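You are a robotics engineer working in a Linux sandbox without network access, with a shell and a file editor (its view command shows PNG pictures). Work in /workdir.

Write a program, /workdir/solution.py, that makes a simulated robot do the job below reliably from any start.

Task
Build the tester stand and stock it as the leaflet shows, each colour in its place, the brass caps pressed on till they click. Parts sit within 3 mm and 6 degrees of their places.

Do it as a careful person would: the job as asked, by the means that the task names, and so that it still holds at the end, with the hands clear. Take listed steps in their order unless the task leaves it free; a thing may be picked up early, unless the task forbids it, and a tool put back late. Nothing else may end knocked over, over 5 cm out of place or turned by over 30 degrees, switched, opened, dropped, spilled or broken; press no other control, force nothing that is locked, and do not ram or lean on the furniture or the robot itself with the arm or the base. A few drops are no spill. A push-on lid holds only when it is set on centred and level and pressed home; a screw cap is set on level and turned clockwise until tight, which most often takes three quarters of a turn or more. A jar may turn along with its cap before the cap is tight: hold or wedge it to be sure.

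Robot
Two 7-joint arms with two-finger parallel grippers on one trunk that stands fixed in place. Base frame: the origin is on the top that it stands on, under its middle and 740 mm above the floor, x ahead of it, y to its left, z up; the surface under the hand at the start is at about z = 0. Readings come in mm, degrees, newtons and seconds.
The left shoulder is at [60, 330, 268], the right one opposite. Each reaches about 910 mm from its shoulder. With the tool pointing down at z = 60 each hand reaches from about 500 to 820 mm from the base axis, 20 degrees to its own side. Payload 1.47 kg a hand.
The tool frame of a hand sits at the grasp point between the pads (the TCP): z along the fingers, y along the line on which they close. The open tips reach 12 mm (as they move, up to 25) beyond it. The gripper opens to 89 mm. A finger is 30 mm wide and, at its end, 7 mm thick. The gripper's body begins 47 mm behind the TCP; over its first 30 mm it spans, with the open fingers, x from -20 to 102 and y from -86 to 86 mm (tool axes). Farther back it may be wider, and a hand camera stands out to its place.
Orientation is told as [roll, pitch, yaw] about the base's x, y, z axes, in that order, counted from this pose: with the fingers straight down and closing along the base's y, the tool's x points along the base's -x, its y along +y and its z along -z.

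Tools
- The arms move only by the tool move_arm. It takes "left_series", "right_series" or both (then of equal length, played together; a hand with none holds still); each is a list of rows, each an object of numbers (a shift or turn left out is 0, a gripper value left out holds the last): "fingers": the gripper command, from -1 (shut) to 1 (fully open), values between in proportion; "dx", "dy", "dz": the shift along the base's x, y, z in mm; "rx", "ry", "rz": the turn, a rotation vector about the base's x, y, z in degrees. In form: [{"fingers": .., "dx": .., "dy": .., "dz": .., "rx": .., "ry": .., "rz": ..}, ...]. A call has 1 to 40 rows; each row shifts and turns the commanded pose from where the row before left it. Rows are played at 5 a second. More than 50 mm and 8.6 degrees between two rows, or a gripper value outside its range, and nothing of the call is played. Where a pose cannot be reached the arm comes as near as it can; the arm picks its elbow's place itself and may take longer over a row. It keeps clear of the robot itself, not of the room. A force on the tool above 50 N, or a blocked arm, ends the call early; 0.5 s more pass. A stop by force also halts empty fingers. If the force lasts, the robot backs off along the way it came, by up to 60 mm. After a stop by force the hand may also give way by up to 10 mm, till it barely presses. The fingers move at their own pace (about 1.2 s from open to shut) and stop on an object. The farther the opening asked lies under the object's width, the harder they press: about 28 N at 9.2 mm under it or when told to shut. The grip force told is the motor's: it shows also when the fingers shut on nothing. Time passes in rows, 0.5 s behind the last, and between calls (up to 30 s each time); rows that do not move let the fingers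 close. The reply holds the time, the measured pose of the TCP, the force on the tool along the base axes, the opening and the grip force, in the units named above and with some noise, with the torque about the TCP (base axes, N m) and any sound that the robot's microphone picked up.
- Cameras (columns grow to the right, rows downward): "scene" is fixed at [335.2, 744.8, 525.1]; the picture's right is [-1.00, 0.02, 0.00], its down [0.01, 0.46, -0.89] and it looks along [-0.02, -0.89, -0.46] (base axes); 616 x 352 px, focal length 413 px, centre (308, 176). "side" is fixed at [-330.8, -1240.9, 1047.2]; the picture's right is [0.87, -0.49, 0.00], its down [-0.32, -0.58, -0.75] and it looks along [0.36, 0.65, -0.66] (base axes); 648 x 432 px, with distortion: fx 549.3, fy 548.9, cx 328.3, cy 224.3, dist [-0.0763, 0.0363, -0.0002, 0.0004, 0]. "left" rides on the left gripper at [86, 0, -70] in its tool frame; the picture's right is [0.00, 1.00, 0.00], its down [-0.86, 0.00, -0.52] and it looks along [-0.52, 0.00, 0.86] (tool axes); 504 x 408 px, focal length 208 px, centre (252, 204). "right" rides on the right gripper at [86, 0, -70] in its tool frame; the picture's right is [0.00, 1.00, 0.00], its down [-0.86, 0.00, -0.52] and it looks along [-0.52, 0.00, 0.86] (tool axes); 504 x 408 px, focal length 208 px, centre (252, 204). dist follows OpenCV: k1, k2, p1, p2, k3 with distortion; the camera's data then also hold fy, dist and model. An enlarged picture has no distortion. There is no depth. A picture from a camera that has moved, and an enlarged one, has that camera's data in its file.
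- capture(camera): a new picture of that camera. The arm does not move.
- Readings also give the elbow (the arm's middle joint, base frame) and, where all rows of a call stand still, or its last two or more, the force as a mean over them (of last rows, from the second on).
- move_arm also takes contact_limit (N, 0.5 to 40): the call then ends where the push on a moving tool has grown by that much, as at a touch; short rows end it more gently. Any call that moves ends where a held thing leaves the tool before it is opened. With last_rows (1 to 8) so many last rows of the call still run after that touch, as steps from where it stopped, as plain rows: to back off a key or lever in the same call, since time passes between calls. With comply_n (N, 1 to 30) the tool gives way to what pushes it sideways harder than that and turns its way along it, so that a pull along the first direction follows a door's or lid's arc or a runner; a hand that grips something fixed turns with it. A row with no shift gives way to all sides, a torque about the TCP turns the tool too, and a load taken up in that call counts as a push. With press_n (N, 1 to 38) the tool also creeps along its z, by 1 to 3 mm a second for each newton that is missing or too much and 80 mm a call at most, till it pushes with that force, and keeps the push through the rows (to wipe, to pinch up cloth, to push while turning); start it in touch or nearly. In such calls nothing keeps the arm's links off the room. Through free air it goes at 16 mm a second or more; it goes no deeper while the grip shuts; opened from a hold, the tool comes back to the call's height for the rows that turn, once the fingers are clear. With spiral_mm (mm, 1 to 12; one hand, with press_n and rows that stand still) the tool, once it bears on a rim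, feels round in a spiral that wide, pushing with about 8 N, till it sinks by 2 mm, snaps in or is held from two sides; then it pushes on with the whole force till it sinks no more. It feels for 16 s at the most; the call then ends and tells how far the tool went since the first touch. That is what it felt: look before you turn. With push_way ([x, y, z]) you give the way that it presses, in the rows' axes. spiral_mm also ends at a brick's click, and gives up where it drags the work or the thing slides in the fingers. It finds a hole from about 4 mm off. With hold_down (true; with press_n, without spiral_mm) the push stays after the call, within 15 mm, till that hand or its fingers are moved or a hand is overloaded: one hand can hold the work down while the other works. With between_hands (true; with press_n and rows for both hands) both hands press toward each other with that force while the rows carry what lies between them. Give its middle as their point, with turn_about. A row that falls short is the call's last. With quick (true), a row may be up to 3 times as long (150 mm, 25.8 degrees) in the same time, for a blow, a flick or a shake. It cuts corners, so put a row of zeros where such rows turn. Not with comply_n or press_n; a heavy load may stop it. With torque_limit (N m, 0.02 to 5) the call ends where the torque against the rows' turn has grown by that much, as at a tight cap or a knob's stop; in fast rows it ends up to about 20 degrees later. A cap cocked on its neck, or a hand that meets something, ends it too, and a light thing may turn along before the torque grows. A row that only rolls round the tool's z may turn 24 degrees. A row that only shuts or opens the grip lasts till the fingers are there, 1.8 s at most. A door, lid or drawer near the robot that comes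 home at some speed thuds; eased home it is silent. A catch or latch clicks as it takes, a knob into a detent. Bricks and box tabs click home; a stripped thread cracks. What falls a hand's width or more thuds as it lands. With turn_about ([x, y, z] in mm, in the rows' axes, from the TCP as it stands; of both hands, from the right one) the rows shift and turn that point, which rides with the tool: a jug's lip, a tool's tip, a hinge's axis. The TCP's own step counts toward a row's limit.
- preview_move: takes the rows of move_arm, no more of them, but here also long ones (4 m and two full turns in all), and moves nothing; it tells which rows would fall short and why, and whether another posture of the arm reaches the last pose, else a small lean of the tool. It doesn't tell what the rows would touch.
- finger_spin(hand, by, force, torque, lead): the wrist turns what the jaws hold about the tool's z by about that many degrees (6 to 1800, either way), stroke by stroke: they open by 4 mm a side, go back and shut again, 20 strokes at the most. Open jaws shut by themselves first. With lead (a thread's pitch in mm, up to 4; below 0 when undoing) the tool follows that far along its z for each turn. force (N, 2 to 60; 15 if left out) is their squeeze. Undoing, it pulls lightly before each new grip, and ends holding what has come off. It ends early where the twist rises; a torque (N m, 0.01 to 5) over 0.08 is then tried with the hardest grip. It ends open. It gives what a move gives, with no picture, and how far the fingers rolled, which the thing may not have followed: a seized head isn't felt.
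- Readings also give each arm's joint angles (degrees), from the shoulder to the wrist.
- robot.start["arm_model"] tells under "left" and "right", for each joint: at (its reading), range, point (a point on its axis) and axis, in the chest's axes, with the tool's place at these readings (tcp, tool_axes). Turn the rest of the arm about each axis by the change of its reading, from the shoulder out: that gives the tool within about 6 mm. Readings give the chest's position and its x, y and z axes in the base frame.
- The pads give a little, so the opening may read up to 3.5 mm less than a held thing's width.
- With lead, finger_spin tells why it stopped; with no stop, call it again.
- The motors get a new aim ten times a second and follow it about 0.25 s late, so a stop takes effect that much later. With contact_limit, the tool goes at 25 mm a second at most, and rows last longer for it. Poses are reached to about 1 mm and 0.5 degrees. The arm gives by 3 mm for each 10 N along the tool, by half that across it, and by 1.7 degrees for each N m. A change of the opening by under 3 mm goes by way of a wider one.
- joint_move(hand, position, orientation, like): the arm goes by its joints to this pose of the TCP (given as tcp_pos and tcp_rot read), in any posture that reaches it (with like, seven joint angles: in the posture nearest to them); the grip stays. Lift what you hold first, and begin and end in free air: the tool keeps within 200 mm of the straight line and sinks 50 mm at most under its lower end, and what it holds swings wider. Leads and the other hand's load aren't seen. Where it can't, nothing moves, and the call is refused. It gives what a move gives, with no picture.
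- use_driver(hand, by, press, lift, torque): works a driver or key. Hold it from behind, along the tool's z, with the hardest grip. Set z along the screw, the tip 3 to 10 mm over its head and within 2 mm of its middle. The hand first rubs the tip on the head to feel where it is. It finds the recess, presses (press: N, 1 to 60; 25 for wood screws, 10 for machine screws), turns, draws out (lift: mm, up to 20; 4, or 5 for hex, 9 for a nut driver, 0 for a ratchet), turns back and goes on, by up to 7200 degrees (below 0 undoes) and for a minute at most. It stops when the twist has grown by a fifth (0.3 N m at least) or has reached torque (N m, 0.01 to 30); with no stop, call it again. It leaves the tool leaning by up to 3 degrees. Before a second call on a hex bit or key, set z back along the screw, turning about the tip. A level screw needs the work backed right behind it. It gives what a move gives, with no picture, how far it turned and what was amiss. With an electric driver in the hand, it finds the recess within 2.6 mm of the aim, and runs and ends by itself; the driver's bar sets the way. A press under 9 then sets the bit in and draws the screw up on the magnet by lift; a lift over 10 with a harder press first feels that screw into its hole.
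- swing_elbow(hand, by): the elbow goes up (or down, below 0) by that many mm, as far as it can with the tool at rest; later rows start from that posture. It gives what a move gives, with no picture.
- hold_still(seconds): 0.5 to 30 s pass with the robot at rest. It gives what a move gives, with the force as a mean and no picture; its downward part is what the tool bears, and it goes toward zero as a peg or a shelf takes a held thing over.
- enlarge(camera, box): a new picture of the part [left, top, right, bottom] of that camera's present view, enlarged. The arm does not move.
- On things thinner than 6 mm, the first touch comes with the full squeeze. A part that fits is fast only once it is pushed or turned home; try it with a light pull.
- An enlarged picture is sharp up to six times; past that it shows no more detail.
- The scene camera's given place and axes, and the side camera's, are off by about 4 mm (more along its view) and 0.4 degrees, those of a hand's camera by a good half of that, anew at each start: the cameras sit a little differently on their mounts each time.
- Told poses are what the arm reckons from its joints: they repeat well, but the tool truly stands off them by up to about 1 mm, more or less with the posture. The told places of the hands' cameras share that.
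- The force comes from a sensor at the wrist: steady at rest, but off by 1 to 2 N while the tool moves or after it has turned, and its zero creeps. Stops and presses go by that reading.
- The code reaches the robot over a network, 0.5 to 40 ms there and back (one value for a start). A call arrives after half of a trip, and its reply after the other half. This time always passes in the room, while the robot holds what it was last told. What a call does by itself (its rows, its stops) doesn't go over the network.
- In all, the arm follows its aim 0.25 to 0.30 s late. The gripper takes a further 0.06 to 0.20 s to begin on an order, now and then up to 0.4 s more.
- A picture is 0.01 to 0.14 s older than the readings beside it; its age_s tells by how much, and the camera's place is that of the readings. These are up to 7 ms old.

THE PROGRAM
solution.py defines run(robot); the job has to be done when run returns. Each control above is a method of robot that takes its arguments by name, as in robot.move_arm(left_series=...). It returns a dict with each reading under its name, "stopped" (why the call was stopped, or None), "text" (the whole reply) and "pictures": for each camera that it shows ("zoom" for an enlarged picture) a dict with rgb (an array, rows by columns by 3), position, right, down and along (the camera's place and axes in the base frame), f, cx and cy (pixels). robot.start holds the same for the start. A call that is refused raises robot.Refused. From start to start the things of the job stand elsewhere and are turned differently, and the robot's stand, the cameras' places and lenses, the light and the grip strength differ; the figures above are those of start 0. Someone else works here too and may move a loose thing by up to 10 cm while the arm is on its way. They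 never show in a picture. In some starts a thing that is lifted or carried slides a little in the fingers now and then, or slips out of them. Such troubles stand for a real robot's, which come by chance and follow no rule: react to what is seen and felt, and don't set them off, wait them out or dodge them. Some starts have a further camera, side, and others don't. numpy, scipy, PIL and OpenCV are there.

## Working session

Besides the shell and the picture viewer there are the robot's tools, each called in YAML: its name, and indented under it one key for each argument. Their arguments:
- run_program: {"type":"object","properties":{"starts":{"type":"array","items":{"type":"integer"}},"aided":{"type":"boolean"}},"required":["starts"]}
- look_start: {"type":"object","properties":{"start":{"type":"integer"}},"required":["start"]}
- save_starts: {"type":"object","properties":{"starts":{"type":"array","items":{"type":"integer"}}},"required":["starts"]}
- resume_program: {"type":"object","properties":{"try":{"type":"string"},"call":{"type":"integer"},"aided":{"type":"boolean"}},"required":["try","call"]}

Start 0 reads:
t: 0.0
left_tcp_pos: [387.4, -54.8, 307.6]
left_tcp_rot: [0.0, 0.0, 0.0]
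left_force: [0.0, 0.0, 0.0]
left_ft_torque: [0.0, 0.0, 0.0]
left_width: 88.8
left_grasp_force: 0.0
left_joint angles: [29.5, 5.4, 21.2, 97.8, -2.0, 77.1, -128.9]
left_elbow: [117.0, 275.8, 555.1]
right_tcp_pos: [358.7, -531.2, 315.4]
right_tcp_rot: [-0.1, 0.0, 0.0]
right_force: [0.0, 0.0, 0.0]
right_ft_torque: [0.0, 0.0, 0.0]
right_width: 88.8
right_grasp_force: 0.0
right_joint angles: [-54.6, -24.5, 16.7, 125.2, 6.9, 78.4, 139.3]
right_elbow: [29.1, -259.9, 555.9]
chest position: [-0.0, -0.0, 267.8]
chest axes: [[1.0, 0.0004, 0.0], [-0.0004, 1.0, 0.0], [0.0, 0.0, 1.0]]
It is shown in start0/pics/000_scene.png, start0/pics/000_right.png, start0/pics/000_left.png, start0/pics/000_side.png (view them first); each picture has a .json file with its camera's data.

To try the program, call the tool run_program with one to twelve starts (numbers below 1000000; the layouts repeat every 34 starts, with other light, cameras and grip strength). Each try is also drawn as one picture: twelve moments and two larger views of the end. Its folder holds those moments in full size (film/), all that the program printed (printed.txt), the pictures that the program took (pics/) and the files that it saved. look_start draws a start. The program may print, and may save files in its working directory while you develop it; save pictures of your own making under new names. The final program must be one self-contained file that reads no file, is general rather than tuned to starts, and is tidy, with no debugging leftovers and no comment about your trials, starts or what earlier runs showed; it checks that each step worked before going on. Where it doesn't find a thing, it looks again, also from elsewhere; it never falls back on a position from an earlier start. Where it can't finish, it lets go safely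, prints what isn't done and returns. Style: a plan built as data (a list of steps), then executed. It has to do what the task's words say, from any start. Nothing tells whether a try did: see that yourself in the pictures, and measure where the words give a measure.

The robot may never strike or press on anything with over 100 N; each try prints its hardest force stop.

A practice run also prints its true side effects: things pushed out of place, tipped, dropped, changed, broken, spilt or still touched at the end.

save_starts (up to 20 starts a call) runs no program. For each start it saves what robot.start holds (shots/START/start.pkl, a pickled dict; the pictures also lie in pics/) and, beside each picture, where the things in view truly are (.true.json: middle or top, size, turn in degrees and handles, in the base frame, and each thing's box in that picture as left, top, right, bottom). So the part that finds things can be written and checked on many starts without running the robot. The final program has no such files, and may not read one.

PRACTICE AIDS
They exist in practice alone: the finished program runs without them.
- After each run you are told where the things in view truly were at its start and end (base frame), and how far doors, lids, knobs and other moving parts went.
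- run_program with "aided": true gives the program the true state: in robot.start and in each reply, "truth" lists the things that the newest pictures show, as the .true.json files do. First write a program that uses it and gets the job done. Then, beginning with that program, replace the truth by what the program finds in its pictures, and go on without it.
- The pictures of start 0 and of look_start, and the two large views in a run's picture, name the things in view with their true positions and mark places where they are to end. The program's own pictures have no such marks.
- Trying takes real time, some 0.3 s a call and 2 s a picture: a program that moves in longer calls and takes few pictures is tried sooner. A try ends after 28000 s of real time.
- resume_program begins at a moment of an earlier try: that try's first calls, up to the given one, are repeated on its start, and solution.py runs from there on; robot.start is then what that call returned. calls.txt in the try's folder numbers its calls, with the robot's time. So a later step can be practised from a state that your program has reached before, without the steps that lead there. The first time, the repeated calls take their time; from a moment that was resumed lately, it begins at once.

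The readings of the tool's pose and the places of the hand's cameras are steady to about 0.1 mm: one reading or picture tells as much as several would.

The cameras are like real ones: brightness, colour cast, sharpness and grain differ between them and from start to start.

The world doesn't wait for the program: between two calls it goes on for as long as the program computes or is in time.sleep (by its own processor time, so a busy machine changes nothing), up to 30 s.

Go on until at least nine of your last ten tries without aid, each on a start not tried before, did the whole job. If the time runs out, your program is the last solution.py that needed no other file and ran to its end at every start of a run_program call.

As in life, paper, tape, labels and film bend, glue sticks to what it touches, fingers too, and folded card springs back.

```bash
cd /workdir; ls -laR . | head -100; cat start0/pics/*.json | head -150
```

```text
.:
total 16
drwxr-xr-x  4 agent agent 4096 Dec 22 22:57 .
drwxr-xr-x 22 root  root  4096 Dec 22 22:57 ..
drwxr-xr-x  2 agent agent 4096 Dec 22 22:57 pics
drwxr-xr-x  3 agent agent 4096 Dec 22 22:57 start0

./pics:
total 8
drwxr-xr-x 2 agent agent 4096 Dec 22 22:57 .
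drwxr-xr-x 4 agent agent 4096 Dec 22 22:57 ..

./start0:
total 12
drwxr-xr-x 3 agent agent 4096 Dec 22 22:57 .
drwxr-xr-x 4 agent agent 4096 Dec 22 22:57 ..
drwxr-xr-x 2 agent agent 4096 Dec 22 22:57 pics

./start0/pics:
total 1248
drwxr-xr-x 2 agent agent   4096 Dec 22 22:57 .
drwxr-xr-x 3 agent agent   4096 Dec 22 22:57 ..
-rw-r--r-- 1 agent agent    191 Jan  1  1970 000_left.json
-rw-r--r-- 1 agent agent 284174 Jan  1  1970 000_left.png
-rw-r--r-- 1 agent agent    194 Jan  1  1970 000_right.json
-rw-r--r-- 1 agent agent 286108 Jan  1  1970 000_right.png
-rw-r--r-- 1 agent agent    195 Jan  1  1970 000_scene.json
-rw-r--r-- 1 agent agent 335964 Jan  1  1970 000_scene.png
-rw-r--r-- 1 agent agent    277 Jan  1  1970 000_side.json
-rw-r--r-- 1 agent agent 337424 Jan  1  1970 000_side.png
{"position": [300.9, -54.9, 378.6], "right": [0.0025, 1.0, 0.0011], "down": [0.856, -0.0027, 0.5171], "along": [0.5171, -0.0003, -0.856], "f": 208.2, "cx": 252.0, "cy": 204.0, "age_s": 0.037}{"position": [272.3, -531.4, 385.3], "right": [0.0012, 1.0, -0.0002], "down": [0.8561, -0.001, 0.5169], "along": [0.5169, -0.0008, -0.8561], "f": 208.2, "cx": 252.0, "cy": 204.0, "age_s": 0.032}{"position": [335.2, 744.8, 525.1], "right": [-0.9997, 0.0243, 0.0], "down": [0.0112, 0.4625, -0.8866], "along": [-0.0215, -0.8863, -0.4626], "f": 413.0, "cx": 308.0, "cy": 176.0, "age_s": 0.025}{"position": [-330.8, -1240.9, 1047.2], "right": [0.8737, -0.4865, 0.0], "down": [-0.3234, -0.5808, -0.7471], "along": [0.3635, 0.6527, -0.6647], "f": 549.3, "cx": 328.3, "cy": 224.3, "fy": 548.9, "dist": [-0.0763, 0.0363, -0.0002, 0.0004, 0], "model": "radial", "age_s": 0.02}
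```

View /workdir/start0/pics/000_scene.png

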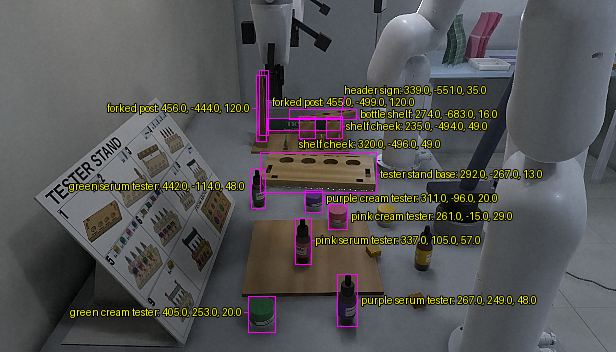

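View /workdir/start0/pics/000_right.png

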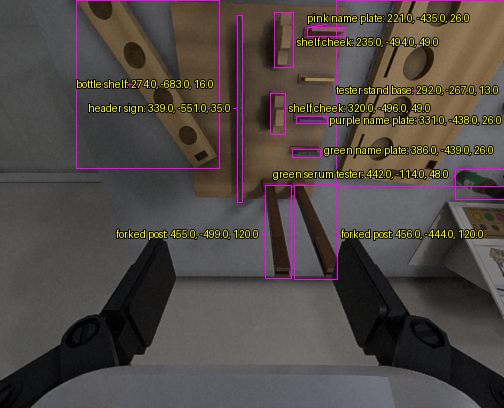

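View /workdir/start0/pics/000_left.png

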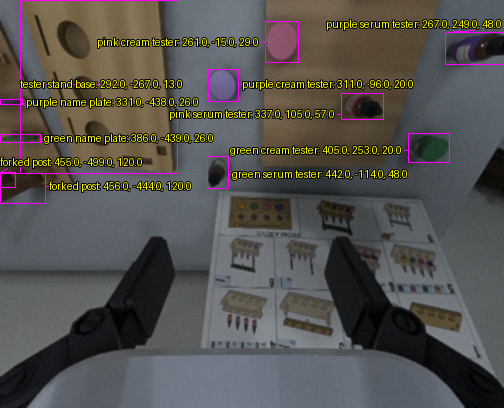

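View /workdir/start0/pics/000_side.png

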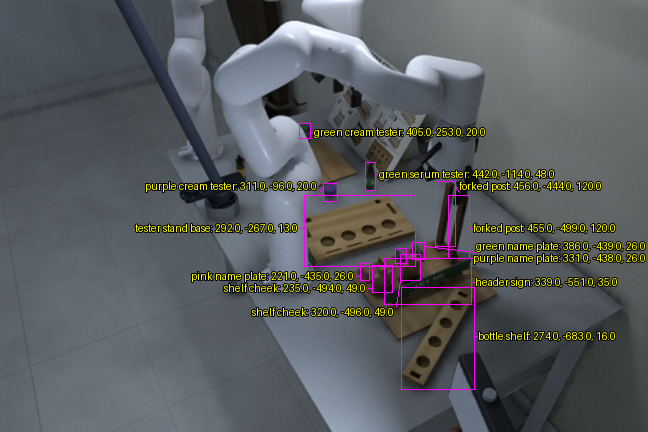

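save_starts:
  starts: [0,1,2,3,4,5,6,7,8,9,10,11,12,13,14,15,16,17,18,19]

```text
shots/0: start.pkl, pics/000_scene.true.json, pics/000_right.true.json, pics/000_left.true.json, pics/000_side.true.json
shots/1: start.pkl, pics/000_scene.true.json, pics/000_right.true.json, pics/000_left.true.json, pics/000_side.true.json
shots/2: start.pkl, pics/000_scene.true.json, pics/000_right.true.json, pics/000_left.true.json, pics/000_side.true.json
shots/3: start.pkl, pics/000_scene.true.json, pics/000_right.true.json, pics/000_left.true.json, pics/000_side.true.json
shots/4: start.pkl, pics/000_scene.true.json, pics/000_right.true.json, pics/000_left.true.json, pics/000_side.true.json
shots/5: start.pkl, pics/000_scene.true.json, pics/000_right.true.json, pics/000_left.true.json, pics/000_side.true.json
shots/6: start.pkl, pics/000_scene.true.json, pics/000_right.true.json, pics/000_left.true.json, pics/000_side.true.json
shots/7: start.pkl, pics/000_scene.true.json, pics/000_right.true.json, pics/000_left.true.json, pics/000_side.true.json
shots/8: start.pkl, pics/000_scene.true.json, pics/000_right.true.json, pics/000_left.true.json, pics/000_side.true.json
shots/9: start.pkl, pics/000_scene.true.json, pics/000_right.true.json, pics/000_left.true.json, pics/000_side.true.json
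shots/10: start.pkl, pics/000_scene.true.json, pics/000_right.true.json, pics/000_left.true.json, pics/000_side.true.json
shots/11: start.pkl, pics/000_scene.true.json, pics/000_right.true.json, pics/000_left.true.json, pics/000_side.true.json
shots/12: start.pkl, pics/000_scene.true.json, pics/000_right.true.json, pics/000_left.true.json, pics/000_side.true.json
shots/13: start.pkl, pics/000_scene.true.json, pics/000_right.true.json, pics/000_left.true.json, pics/000_side.true.json
shots/14: start.pkl, pics/000_scene.true.json, pics/000_right.true.json, pics/000_left.true.json, pics/000_side.true.json
shots/15: start.pkl, pics/000_scene.true.json, pics/000_right.true.json, pics/000_left.true.json, pics/000_side.true.json
shots/16: start.pkl, pics/000_scene.true.json, pics/000_right.true.json, pics/000_left.true.json, pics/000_side.true.json
shots/17: start.pkl, pics/000_scene.true.json, pics/000_right.true.json, pics/000_left.true.json, pics/000_side.true.json
shots/18: start.pkl, pics/000_scene.true.json, pics/000_right.true.json, pics/000_left.true.json, pics/000_side.true.json
shots/19: start.pkl, pics/000_scene.true.json, pics/000_right.true.json, pics/000_left.true.json, pics/000_side.true.json
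```

```bash
cd /workdir; ls -R shots | head -40; nproc; free -g; python3 -c "import cv2, scipy, numpy; print(cv2.__version__, scipy.__version__, numpy.__version__)"; python3 --version; pip list 2>/dev/null
```

```text
shots:
0
1
10
11
12
13
14
15
16
17
18
19
2
3
4
5
6
7
8
9

shots/0:
pics
start.pkl

shots/0/pics:
000_left.json
000_left.png
000_left.true.json
000_right.json
000_right.png
000_right.true.json
000_scene.json
000_scene.png
000_scene.true.json
000_side.json
000_side.png
000_side.true.json

2
               total        used        free      shared  buff/cache   available
Mem:               3           0           3           0           0           3
Swap:              0           0           0
4.12.0 1.16.1 2.3.5
Python 3.13.15
```

```bash
cd /workdir; for c in scene right left side; do echo == $c; cat shots/0/pics/000_$c.true.json; echo; done; python3 -c "
import pickle
d=pickle.load(open('shots/0/start.pkl','rb'))
for k,v in d.items():
    if k=='pictures':
        for c,p in v.items(): print(c,{a:(b if a!='rgb' else b.shape) for a,b in p.items()})
    else: print(k,':',v)
"
```

```text
== scene
{"time_s": 0.0, "things": [{"name": "tester stand base", "centre": [292.0, -267.0, 13.0], "size": [300.0, 172.0, 26.0], "yaw": -7.0, "tilt": 0, "foot_top_z": [0.0, 26.0], "box": [260, 152, 376, 192]}, {"name": "shelf cheek", "centre": [235.0, -494.0, 49.0], "size": [12.0, 50.0, 80.0], "yaw": -91.0, "tilt": 0, "foot_top_z": [9.0, 89.0], "box": [326, 116, 342, 138]}, {"name": "forked post", "centre": [455.0, -499.0, 120.0], "size": [16.0, 16.0, 222.0], "yaw": -91.0, "tilt": 0, "foot_top_z": [9.0, 231.0], "box": [259, 70, 268, 135]}, {"name": "shelf cheek", "centre": [320.0, -496.0, 49.0], "size": [12.0, 50.0, 80.0], "yaw": -91.0, "tilt": 0, "foot_top_z": [9.0, 89.0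], "box": [299, 116, 315, 138]}, {"name": "forked post", "centre": [456.0, -444.0, 120.0], "size": [16.0, 16.0, 222.0], "yaw": -91.0, "tilt": 0, "foot_top_z": [9.0, 231.0], "box": [256, 75, 266, 141]}, {"name": "bottle shelf", "centre": [274.0, -683.0, 16.0], "size": [290.0, 50.0, 20.0], "yaw": 28.0, "tilt": 4, "foot_top_z": [0.0, 33.0], "box": [289, 109, 356, 119]}, {"name": "header sign", "centre": [339.0, -551.0, 35.0], "size": [256.0, 4.0, 52.0], "yaw": -1.0, "tilt": 0, "foot_top_z": [9.0, 61.0], "box": [267, 118, 340, 130]}, {"name": "purple serum tester", "centre": [267.0, 249.0, 48.0], "size": [30.0, 30.0, 96.0], "yaw": 44.0, "tilt": 0, "foot_top_z": [0.0, 96.0], "box": [337, 274, 357, 326]}, {"name": "purple cream tester", "centre": [311.0, -96.0, 20.0], "size": [40.0, 40.0, 40.0], "yaw": 43.0, "tilt": 0, "foot_top_z": [0.0, 40.0], "box": [305, 190, 322, 212]}, {"name": "purple name plate", "centre": [331.0, -438.0, 26.0], "size": [42.0, 4.0, 34.0], "yaw": -91.0, "tilt": 0, "foot_top_z": [9.0, 43.0]}, {"name": "pink serum tester", "centre": [337.0, 105.0, 57.0], "size": [30.0, 30.0, 96.0], "yaw": -32.0, "tilt": 0, "foot_top_z": [9.0, 105.0], "box": [295, 218, 311, 264]}, {"name": "pink cream tester", "centre": [261.0, -15.0, 29.0], "size": [40.0, 40.0, 40.0], "yaw": -43.0, "tilt": 0, "foot_top_z": [9.0, 49.0], "box": [328, 204, 347, 229]}, {"name": "pink name plate", "centre": [221.0, -435.0, 26.0], "size": [42.0, 4.0, 34.0], "yaw": -91.0, "tilt": 0, "foot_top_z": [9.0, 43.0]}, {"name": "green serum tester", "centre": [442.0, -114.0, 48.0], "size": [30.0, 30.0, 96.0], "yaw": 42.0, "tilt": 0, "foot_top_z": [0.0, 96.0], "box": [251, 169, 265, 208]}, {"name": "green cream tester", "centre": [405.0, 253.0, 20.0], "size": [40.0, 40.0, 40.0], "yaw": 35.0, "tilt": 0, "foot_top_z":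 [0.0, 40.0], "box": [248, 296, 275, 332]}, {"name": "green name plate", "centre": [386.0, -439.0, 26.0], "size": [42.0, 4.0, 34.0], "yaw": -91.0, "tilt": 0, "foot_top_z": [9.0, 43.0]}]}
== right
{"time_s": 0.0, "things": [{"name": "tester stand base", "centre": [292.0, -267.0, 13.0], "size": [300.0, 172.0, 26.0], "yaw": -7.0, "tilt": 0, "foot_top_z": [0.0, 26.0], "box": [336, 0, 504, 186]}, {"name": "shelf cheek", "centre": [235.0, -494.0, 49.0], "size": [12.0, 50.0, 80.0], "yaw": -91.0, "tilt": 0, "foot_top_z": [9.0, 89.0], "box": [274, 12, 293, 67]}, {"name": "forked post", "centre": [455.0, -499.0, 120.0], "size": [16.0, 16.0, 222.0], "yaw": -91.0, "tilt": 0, "foot_top_z": [9.0, 231.0], "box": [265, 185, 291, 278]}, {"name": "shelf cheek", "centre": [320.0, -496.0, 49.0], "size": [12.0, 50.0, 80.0], "yaw": -91.0, "tilt": 0, "foot_top_z": [9.0, 89.0], "box": [270, 93, 285, 134]}, {"name": "forked post", "centre": [456.0, -444.0, 120.0], "size": [16.0, 16.0, 222.0], "yaw": -91.0, "tilt": 0, "foot_top_z": [9.0, 231.0], "box": [294, 185, 337, 279]}, {"name": "bottle shelf", "centre": [274.0, -683.0, 16.0], "size": [290.0, 50.0, 20.0], "yaw": 28.0, "tilt": 4, "foot_top_z": [0.0, 33.0], "box": [76, 0, 219, 168]}, {"name": "header sign", "centre": [339.0, -551.0, 35.0], "size": [256.0, 4.0, 52.0], "yaw": -1.0, "tilt": 0, "foot_top_z": [9.0, 61.0], "box": [237, 15, 242, 202]}, {"name": "purple serum tester", "centre": [267.0, 249.0, 48.0], "size": [30.0, 30.0, 96.0], "yaw": 44.0, "tilt": 0, "foot_top_z": [0.0, 96.0]}, {"name": "purple cream tester", "centre": [311.0, -96.0, 20.0], "size": [40.0, 40.0, 40.0], "yaw": 43.0, "tilt": 0, "foot_top_z": [0.0, 40.0]}, {"name": "purple name plate", "centre": [331.0, -438.0, 26.0], "size": [42.0, 4.0, 34.0], "yaw": -91.0, "tilt": 0, "foot_top_z":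 [9.0, 43.0], "box": [296, 116, 327, 123]}, {"name": "pink serum tester", "centre": [337.0, 105.0, 57.0], "size": [30.0, 30.0, 96.0], "yaw": -32.0, "tilt": 0, "foot_top_z": [9.0, 105.0]}, {"name": "pink cream tester", "centre": [261.0, -15.0, 29.0], "size": [40.0, 40.0, 40.0], "yaw": -43.0, "tilt": 0, "foot_top_z": [9.0, 49.0]}, {"name": "pink name plate", "centre": [221.0, -435.0, 26.0], "size": [42.0, 4.0, 34.0], "yaw": -91.0, "tilt": 0, "foot_top_z": [9.0, 43.0], "box": [307, 27, 345, 36]}, {"name": "green serum tester", "centre": [442.0, -114.0, 48.0], "size": [30.0, 30.0, 96.0], "yaw": 42.0, "tilt": 0, "foot_top_z": [0.0, 96.0], "box": [455, 169, 504, 199]}, {"name": "green cream tester", "centre": [405.0, 253.0, 20.0], "size": [40.0, 40.0, 40.0], "yaw": 35.0, "tilt": 0, "foot_top_z": [0.0, 40.0]}, {"name": "green name plate", "centre": [386.0, -439.0, 26.0], "size": [42.0, 4.0, 34.0], "yaw": -91.0, "tilt": 0, "foot_top_z": [9.0, 43.0], "box": [292, 149, 320, 157]}]}
== left
{"time_s": 0.0, "things": [{"name": "tester stand base", "centre": [292.0, -267.0, 13.0], "size": [300.0, 172.0, 26.0], "yaw": -7.0, "tilt": 0, "foot_top_z": [0.0, 26.0], "box": [20, 0, 177, 173]}, {"name": "shelf cheek", "centre": [235.0, -494.0, 49.0], "size": [12.0, 50.0, 80.0], "yaw": -91.0, "tilt": 0, "foot_top_z": [9.0, 89.0]}, {"name": "forked post", "centre": [455.0, -499.0, 120.0], "size": [16.0, 16.0, 222.0], "yaw": -91.0, "tilt": 0, "foot_top_z": [9.0, 231.0], "box": [0, 172, 15, 187]}, {"name": "shelf cheek", "centre": [320.0, -496.0, 49.0], "size": [12.0, 50.0, 80.0], "yaw": -91.0, "tilt": 0, "foot_top_z": [9.0, 89.0]}, {"name": "forked post", "centre": [456.0, -444.0, 120.0], "size": [16.0, 16.0, 222.0], "yaw": -91.0, "tilt": 0, "foot_top_z": [9.0, 231.0], "box": [0, 173, 45, 203]},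 {"name": "bottle shelf", "centre": [274.0, -683.0, 16.0], "size": [290.0, 50.0, 20.0], "yaw": 28.0, "tilt": 4, "foot_top_z": [0.0, 33.0]}, {"name": "header sign", "centre": [339.0, -551.0, 35.0], "size": [256.0, 4.0, 52.0], "yaw": -1.0, "tilt": 0, "foot_top_z": [9.0, 61.0]}, {"name": "purple serum tester", "centre": [267.0, 249.0, 48.0], "size": [30.0, 30.0, 96.0], "yaw": 44.0, "tilt": 0, "foot_top_z": [0.0, 96.0], "box": [445, 32, 504, 64]}, {"name": "purple cream tester", "centre": [311.0, -96.0, 20.0], "size": [40.0, 40.0, 40.0], "yaw": 43.0, "tilt": 0, "foot_top_z": [0.0, 40.0], "box": [208, 69, 238, 101]}, {"name": "purple name plate", "centre": [331.0, -438.0, 26.0], "size": [42.0, 4.0, 34.0], "yaw": -91.0, "tilt": 0, "foot_top_z": [9.0, 43.0], "box": [0, 99, 22, 104]}, {"name": "pink serum tester", "centre": [337.0, 105.0, 57.0], "size": [30.0, 30.0, 96.0], "yaw": -32.0, "tilt": 0, "foot_top_z": [9.0, 105.0], "box": [341, 93, 383, 119]}, {"name": "pink cream tester", "centre": [261.0, -15.0, 29.0], "size": [40.0, 40.0, 40.0], "yaw": -43.0, "tilt": 0, "foot_top_z": [9.0, 49.0], "box": [265, 21, 298, 62]}, {"name": "pink name plate", "centre": [221.0, -435.0, 26.0], "size": [42.0, 4.0, 34.0], "yaw": -91.0, "tilt": 0, "foot_top_z": [9.0, 43.0]}, {"name": "green serum tester", "centre": [442.0, -114.0, 48.0], "size": [30.0, 30.0, 96.0], "yaw": 42.0, "tilt": 0, "foot_top_z": [0.0, 96.0], "box": [207, 156, 228, 188]}, {"name": "green cream tester", "centre": [405.0, 253.0, 20.0], "size": [40.0, 40.0, 40.0], "yaw": 35.0, "tilt": 0, "foot_top_z": [0.0, 40.0], "box": [408, 133, 449, 162]}, {"name": "green name plate", "centre": [386.0, -439.0, 26.0], "size": [42.0, 4.0, 34.0], "yaw": -91.0, "tilt": 0, "foot_top_z": [9.0, 43.0], "box": [0, 134, 40, 142]}]}
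== side
{"time_s": 0.0, "things": [{"name": "tester stand base", "centre": [292.0, -267.0, 13.0], "size": [300.0, 172.0, 26.0], "yaw": -7.0, "tilt": 0, "foot_top_z": [0.0, 26.0], "box": [304, 195, 415, 266]}, {"name": "shelf cheek", "centre": [235.0, -494.0, 49.0], "size": [12.0, 50.0, 80.0], "yaw": -91.0, "tilt": 0, "foot_top_z": [9.0, 89.0], "box": [372, 265, 392, 292]}, {"name": "forked post", "centre": [455.0, -499.0, 120.0], "size": [16.0, 16.0, 222.0], "yaw": -91.0, "tilt": 0, "foot_top_z": [9.0, 231.0], "box": [448, 195, 469, 258]}, {"name": "shelf cheek", "centre": [320.0, -496.0, 49.0], "size": [12.0, 50.0, 80.0], "yaw": -91.0, "tilt": 0, "foot_top_z": [9.0, 89.0], "box": [400, 254, 420, 280]}, {"name": "forked post", "centre": [456.0, -444.0, 120.0], "size": [16.0, 16.0, 222.0], "yaw": -91.0, "tilt": 0, "foot_top_z": [9.0, 231.0], "box": [435, 181, 455, 246]}, {"name": "bottle shelf", "centre": [274.0, -683.0, 16.0], "size": [290.0, 50.0, 20.0], "yaw": 28.0, "tilt": 4, "foot_top_z": [0.0, 33.0], "box": [401, 287, 474, 389]}, {"name": "header sign", "centre": [339.0, -551.0, 35.0], "size": [256.0, 4.0, 52.0], "yaw": -1.0, "tilt": 0, "foot_top_z": [9.0, 61.0], "box": [384, 258, 471, 304]}, {"name": "purple serum tester", "centre": [267.0, 249.0, 48.0], "size": [30.0, 30.0, 96.0], "yaw": 44.0, "tilt": 0, "foot_top_z": [0.0, 96.0]}, {"name": "purple cream tester", "centre": [311.0, -96.0, 20.0], "size": [40.0, 40.0, 40.0], "yaw": 43.0, "tilt": 0, "foot_top_z": [0.0, 40.0], "box": [323, 183, 337, 201]}, {"name": "purple name plate", "centre": [331.0, -438.0, 26.0], "size": [42.0, 4.0, 34.0], "yaw": -91.0, "tilt": 0, "foot_top_z": [9.0, 43.0], "box": [395, 248, 406, 263]}, {"name": "pink serum tester", "centre": [337.0, 105.0, 57.0], "size": [30.0, 30.0, 96.0], "yaw":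 -32.0, "tilt": 0, "foot_top_z": [9.0, 105.0]}, {"name": "pink cream tester", "centre": [261.0, -15.0, 29.0], "size": [40.0, 40.0, 40.0], "yaw": -43.0, "tilt": 0, "foot_top_z": [9.0, 49.0]}, {"name": "pink name plate", "centre": [221.0, -435.0, 26.0], "size": [42.0, 4.0, 34.0], "yaw": -91.0, "tilt": 0, "foot_top_z": [9.0, 43.0], "box": [360, 263, 369, 280]}, {"name": "green serum tester", "centre": [442.0, -114.0, 48.0], "size": [30.0, 30.0, 96.0], "yaw": 42.0, "tilt": 0, "foot_top_z": [0.0, 96.0], "box": [365, 162, 375, 190]}, {"name": "green cream tester", "centre": [405.0, 253.0, 20.0], "size": [40.0, 40.0, 40.0], "yaw": 35.0, "tilt": 0, "foot_top_z": [0.0, 40.0], "box": [299, 123, 310, 138]}, {"name": "green name plate", "centre": [386.0, -439.0, 26.0], "size": [42.0, 4.0, 34.0], "yaw": -91.0, "tilt": 0, "foot_top_z": [9.0, 43.0], "box": [412, 242, 424, 259]}]}
stopped : None
text : t: 0.0
left_tcp_pos: [387.4, -54.8, 307.6]
left_tcp_rot: [0.0, 0.0, 0.0]
left_force: [0.0, 0.0, 0.0]
left_ft_torque: [0.0, 0.0, 0.0]
left_width: 88.8
left_grasp_force: 0.0
left_joint angles: [29.5, 5.4, 21.2, 97.8, -2.0, 77.1, -128.9]
left_elbow: [117.0, 275.8, 555.1]
right_tcp_pos: [358.7, -531.2, 315.4]
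right_tcp_rot: [-0.1, 0.0, 0.0]
right_force: [0.0, 0.0, 0.0]
right_ft_torque: [0.0, 0.0, 0.0]
right_width: 88.8
right_grasp_force: 0.0
right_joint angles: [-54.6, -24.5, 16.7, 125.2, 6.9, 78.4, 139.3]
right_elbow: [29.1, -259.9, 555.9]
chest position: [-0.0, -0.0, 267.8]
chest axes: [[1.0, 0.0004, 0.0], [-0.0004, 1.0, 0.0], [0.0, 0.0, 1.0]]
t : 0.0
left_tcp_pos : [387.4, -54.8, 307.6]
left_tcp_rot : [0.0, 0.0, 0.0]
left_force : [0.0, 0.0, 0.0]
left_ft_torque : [0.0, 0.0, 0.0]
left_width : 88.8
left_grasp_force : 0.0
left_joint angles : [29.5, 5.4, 21.2, 97.8, -2.0, 77.1, -128.9]
left_elbow : [117.0, 275.8, 555.1]
right_tcp_pos : [358.7, -531.2, 315.4]
right_tcp_rot : [-0.1, 0.0, 0.0]
right_force : [0.0, 0.0, 0.0]
right_ft_torque : [0.0, 0.0, 0.0]
right_width : 88.8
right_grasp_force : 0.0
right_joint angles : [-54.6, -24.5, 16.7, 125.2, 6.9, 78.4, 139.3]
right_elbow : [29.1, -259.9, 555.9]
chest position : [-0.0, -0.0, 267.8]
chest axes : [[1.0, 0.0004, 0.0], [-0.0004, 1.0, 0.0], [0.0, 0.0, 1.0]]
scene {'position': array([335.2, 744.8, 525.1]), 'right': array([-0.9997,  0.0243,  0.    ]), 'down': array([ 0.0112,  0.4625, -0.8866]), 'along': array([-0.0215, -0.8863, -0.4626]), 'f': 413.0, 'cx': 308.0, 'cy': 176.0, 'age_s': 0.025, 'rgb': (352, 616, 3)}
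right {'position': array([ 272.3, -531.4,  385.3]), 'right': array([ 1.2e-03,  1.0e+00, -2.0e-04]), 'down': array([ 0.8561, -0.001 ,  0.5169]), 'along': array([ 5.169e-01, -8.000e-04, -8.561e-01]), 'f': 208.2, 'cx': 252.0, 'cy': 204.0, 'age_s': 0.032, 'rgb': (408, 504, 3)}
left {'position': array([300.9, -54.9, 378.6]), 'right': array([0.0025, 1.    , 0.0011]), 'down': array([ 0.856 , -0.0027,  0.5171]), 'along': array([ 5.171e-01, -3.000e-04, -8.560e-01]), 'f': 208.2, 'cx': 252.0, 'cy': 204.0, 'age_s': 0.037, 'rgb': (408, 504, 3)}
side {'position': array([ -330.8, -1240.9,  1047.2]), 'right': array([ 0.8737, -0.4865,  0.    ]), 'down': array([-0.3234, -0.5808, -0.7471]), 'along': array([ 0.3635,  0.6527, -0.6647]), 'f': 549.3, 'cx': 328.3, 'cy': 224.3, 'fy': 548.9, 'dist': array([-0.0763,  0.0363, -0.0002,  0.0004,  0.    ]), 'model': 'radial', 'age_s': 0.02, 'rgb': (432, 648, 3)}
arm_model : {'left': {'at': [29.51, 5.39, 21.24, 97.82, -2.02, 77.15, -128.94], 'range': [[-175.0, 175.0], [-116.0, 118.0], [-175.0, 175.0], [-3.0, 181.0], [-175.0, 175.0], [-95.0, 178.0], [-175.0, 175.0]], 'point': [[60.0, 330.0, 0.0], [60.0, 330.0, 0.0], [84.0, 316.4, 291.7], [117.0, 275.9, 287.1], [339.6, 4.3, 286.5], [339.6, 4.3, 286.5], [387.3, -54.9, 189.6]], 'axis': [[0.0, 0.0, -1.0], [0.4926, 0.8703, 0.0], [-0.0818, 0.0463, -0.9956], [0.773, 0.6335, -0.0341], [-0.6122, 0.7589, 0.2222], [0.7784, 0.6278, 0.0004], [-0.0004, -0.0001, 1.0]], 'slides': [False, False, False, False, False, False, False], 'tcp': [387.4, -54.9, 39.8], 'tool_axes': [[-1.0, 0.0009, -0.0004], [0.0009, 1.0, 0.0001], [0.0004, 0.0001, -1.0]]}, 'right': {'at': [-54.59, -24.47, 16.69, 125.19, 6.94, 78.39, 139.25], 'range': [[-175.0, 175.0], [-116.0, 118.0], [-175.0, 175.0], [-3.0, 181.0], [-175.0, 175.0], [-95.0, 178.0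], [-175.0, 175.0]], 'point': [[60.0, -330.0, 0.0], [60.0, -330.0, 0.0], [-10.3, -231.1, 266.7], [28.5, -259.7, 287.6], [300.6, -481.5, 294.3], [300.6, -481.5, 294.3], [358.2, -531.2, 197.4]], 'axis': [[0.0, 0.0, 1.0], [0.815, 0.5794, 0.0], [-0.24, 0.3376, 0.9102], [0.6292, 0.7681, -0.119], [0.7424, -0.6393, -0.2003], [0.6524, 0.7579, -0.0006], [0.0003, -0.0011, -1.0]], 'slides': [False, False, False, False, False, False, False], 'tcp': [358.3, -531.4, 47.6], 'tool_axes': [[-1.0, -0.0004, -0.0003], [-0.0004, 1.0, -0.0011], [0.0003, -0.0011, -1.0]]}}
```

```bash
cd /workdir; cat > solution.py <<'EOF'
import numpy as np, cv2
def run(robot):
    for cam, box in [("scene",[30,90,240,352]),("left",[200,190,480,360]),("scene",[230,60,460,200]),("scene",[230,180,460,340]),("right",[150,0,380,290]),("side",[290,160,520,400])]:
        r = robot.enlarge(camera=cam, box=box)
        p = r["pictures"]["zoom"]
        print({k:(v if k!='rgb' else v.shape) for k,v in p.items()})
        print(r["text"])
EOF
python3 - <<'EOF'
import cv2, numpy as np
for cam in ['scene']:
    ims=[cv2.imread(f'/workdir/shots/{i}/pics/000_{cam}.png') for i in range(12)]
    rows=[np.hstack(ims[i:i+3]) for i in range(0,12,3)]
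    cv2.imwrite(f'/workdir/m_{cam}.png',np.vstack(rows))
EOF
```

```text
(no output)
```

run_program:
  starts: [0]
  aided: true

```text
start 0: the program ran to its end; ended at 0 s after 6 calls; force stops 0; side effects: none; picture: runs/002_start0/film.png
truly, at the start (base frame, mm): tester stand base middle [292.0, -267.0, 13.0], turned -7.0 degrees; shelf cheek middle [235.0, -494.0, 49.0], turned -91.0 degrees; forked post middle [455.0, -499.0, 120.0], turned -91.0 degrees; shelf cheek middle [320.0, -496.0, 49.0], turned -91.0 degrees; forked post middle [456.0, -444.0, 120.0], turned -91.0 degrees; bottle shelf middle [274.0, -683.0, 16.0], turned 28.0 degrees; header sign middle [339.0, -551.0, 35.0], turned -1.0 degrees; purple serum tester middle [267.0, 249.0, 48.0], turned 44.0 degrees; purple cream tester middle [311.0, -96.0, 20.0], turned 43.0 degrees; purple name plate middle [331.0, -438.0, 26.0], turned -91.0 degrees; pink serum tester middle [337.0, 105.0, 57.0], turned -32.0 degrees; pink cream tester middle [261.0, -15.0, 29.0], turned -43.0 degrees; pink name plate middle [221.0, -435.0, 26.0], turned -91.0 degrees; green serum tester middle [442.0, -114.0, 48.0], turned 42.0 degrees; green cream tester middle [405.0, 253.0, 20.0], turned 35.0 degrees; green name plate middle [386.0, -439.0, 26.0], turned -91.0 degrees
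truly, at the end (base frame, mm): tester stand base middle [292.0, -267.0, 13.0], turned -7.0 degrees; shelf cheek middle [235.0, -494.0, 49.0], turned -91.0 degrees; forked post middle [455.0, -499.0, 120.0], turned -91.0 degrees; shelf cheek middle [320.0, -496.0, 49.0], turned -91.0 degrees; forked post middle [456.0, -444.0, 120.0], turned -91.0 degrees; bottle shelf middle [274.0, -683.0, 16.0], turned 28.0 degrees; header sign middle [339.0, -551.0, 35.0], turned -1.0 degrees; purple serum tester middle [267.0, 249.0, 48.0], turned 44.0 degrees; purple cream tester middle [311.0, -96.0, 20.0], turned 43.0 degrees; purple name plate middle [331.0, -438.0, 26.0], turned -91.0 degrees; pink serum tester middle [337.0, 105.0, 57.0], turned -32.0 degrees; pink cream tester middle [261.0, -15.0, 29.0], turned -43.0 degrees; pink name plate middle [221.0, -435.0, 26.0], turned -91.0 degrees; green serum tester middle [442.0, -114.0, 48.0], turned 42.0 degrees; green cream tester middle [405.0, 253.0, 20.0], turned 35.0 degrees; green name plate middle [386.0, -439.0, 26.0], turned -91.0 degrees
{'position': array([335.2, 744.8, 525.1]), 'right': array([-0.9997,  0.0243,  0.    ]), 'down': array([ 0.0112,  0.4625, -0.8866]), 'along': array([-0.0215, -0.8863, -0.4626]), 'f': 554.9, 'cx': 413.8, 'cy': 115.5, 'age_s': 0.042, 'rgb': (352, 616, 3)}
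1.34 times; it has an f, cx and cy of its own
{'position': array([300.9, -55.1, 378.6]), 'right': array([2.6e-03, 1.0e+00, 9.0e-04]), 'down': array([ 0.8559, -0.0027,  0.5173]), 'along': array([ 5.173e-01, -5.000e-04, -8.559e-01]), 'f': 374.8, 'cx': 93.6, 'cy': 76.2, 'age_s': 0.04, 'rgb': (408, 504, 3)}
1.80 times; it has an f, cx and cy of its own
{'position': array([335.2, 744.8, 525.1]), 'right': array([-0.9997,  0.0243,  0.    ]), 'down': array([ 0.0112,  0.4625, -0.8866]), 'along': array([-0.0215, -0.8863, -0.4626]), 'f': 1038.5, 'cx': 215.0, 'cy': 291.7, 'age_s': 0.025, 'rgb': (352, 616, 3)}
2.51 times; it has an f, cx and cy of its own
{'position': array([335.2, 744.8, 525.1]), 'right': array([-0.9997,  0.0243,  0.    ]), 'down': array([ 0.0112,  0.4625, -0.8866]), 'along': array([-0.0215, -0.8863, -0.4626]), 'f': 908.7, 'cx': 226.6, 'cy': -8.8, 'age_s': 0.032, 'rgb': (352, 616, 3)}
2.20 times; it has an f, cx and cy of its own
{'position': array([ 271.9, -531.6,  385.3]), 'right': array([ 2.1e-03,  1.0e+00, -3.0e-04]), 'down': array([ 0.8561, -0.0017,  0.5168]), 'along': array([ 0.5168, -0.0014, -0.8561]), 'f': 293.0, 'cx': 233.7, 'cy': 287.0, 'age_s': 0.025, 'rgb': (408, 504, 3)}
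1.41 times; it has an f, cx and cy of its own
{'position': array([ -330.8, -1240.9,  1047.2]), 'right': array([ 0.8737, -0.4865,  0.    ]), 'down': array([-0.3234, -0.5808, -0.7471]), 'along': array([ 0.3635,  0.6527, -0.6647]), 'f': 983.8, 'cx': 184.2, 'cy': 116.3, 'age_s': 0.043, 'rgb': (436, 648, 3)}
1.79 times; it has an f, cx and cy of its own
```

View /workdir/m_scene.png

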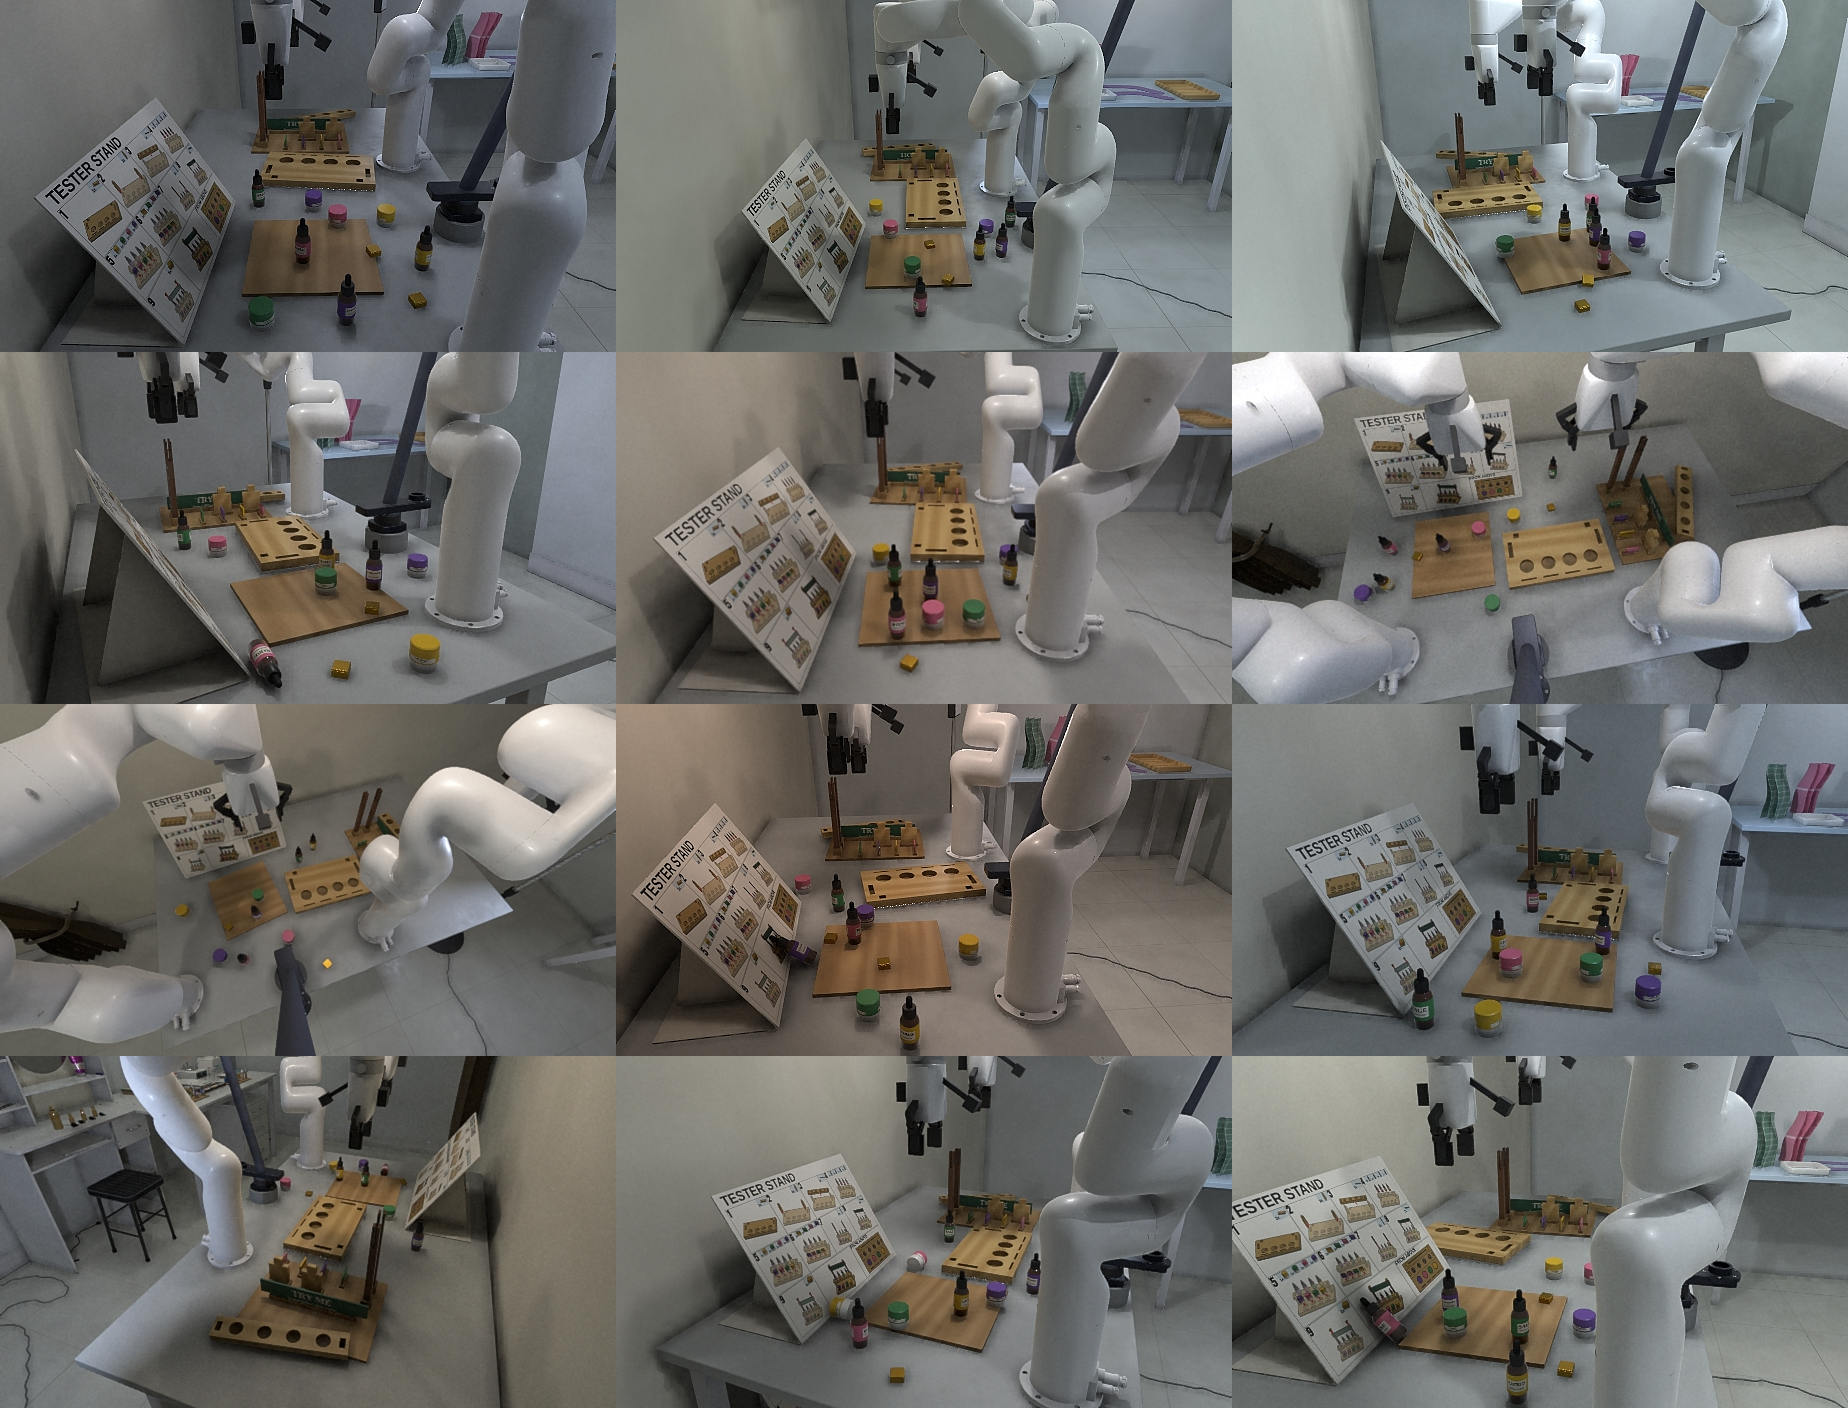

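```bash
cd /workdir; ls -R runs/002_start0; cat runs/002_start0/calls.txt; python3 - <<'EOF'
import cv2, numpy as np, glob
fs=sorted(glob.glob('/workdir/runs/002_start0/pics/*zoom*.png'))
print(fs)
ims=[cv2.imread(f) for f in fs]
H=max(i.shape[0] for i in ims);W=max(i.shape[1] for i in ims)
ims=[cv2.copyMakeBorder(i,0,H-i.shape[0],0,W-i.shape[1],0) for i in ims]
cv2.imwrite('/workdir/m.png',np.vstack([np.hstack(ims[:3]),np.hstack(ims[3:6])]))
EOF
```

```text
runs/002_start0:
calls.txt
film
film.png
pics
printed.txt
solution.py

runs/002_start0/film:
00_0s.png
01_0s.png
02_0s.png
03_0s.png
04_0s.png
05_0s.png
06_0s.png
07_0s.png
08_0s.png
09_0s.png
10_0s.png
11_0s.png

runs/002_start0/pics:
000_left.json
000_left.png
000_right.json
000_right.png
000_scene.json
000_scene.png
000_side.json
000_side.png
001_zoom.json
001_zoom.png
002_zoom.json
002_zoom.png
003_zoom.json
003_zoom.png
004_zoom.json
004_zoom.png
005_zoom.json
005_zoom.png
006_zoom.json
006_zoom.png
1 0.1 s enlarge
2 0.1 s enlarge
3 0.1 s enlarge
4 0.1 s enlarge
5 0.2 s enlarge
6 0.2 s enlarge
['/workdir/runs/002_start0/pics/001_zoom.png', '/workdir/runs/002_start0/pics/002_zoom.png', '/workdir/runs/002_start0/pics/003_zoom.png', '/workdir/runs/002_start0/pics/004_zoom.png', '/workdir/runs/002_start0/pics/005_zoom.png', '/workdir/runs/002_start0/pics/006_zoom.png']
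```

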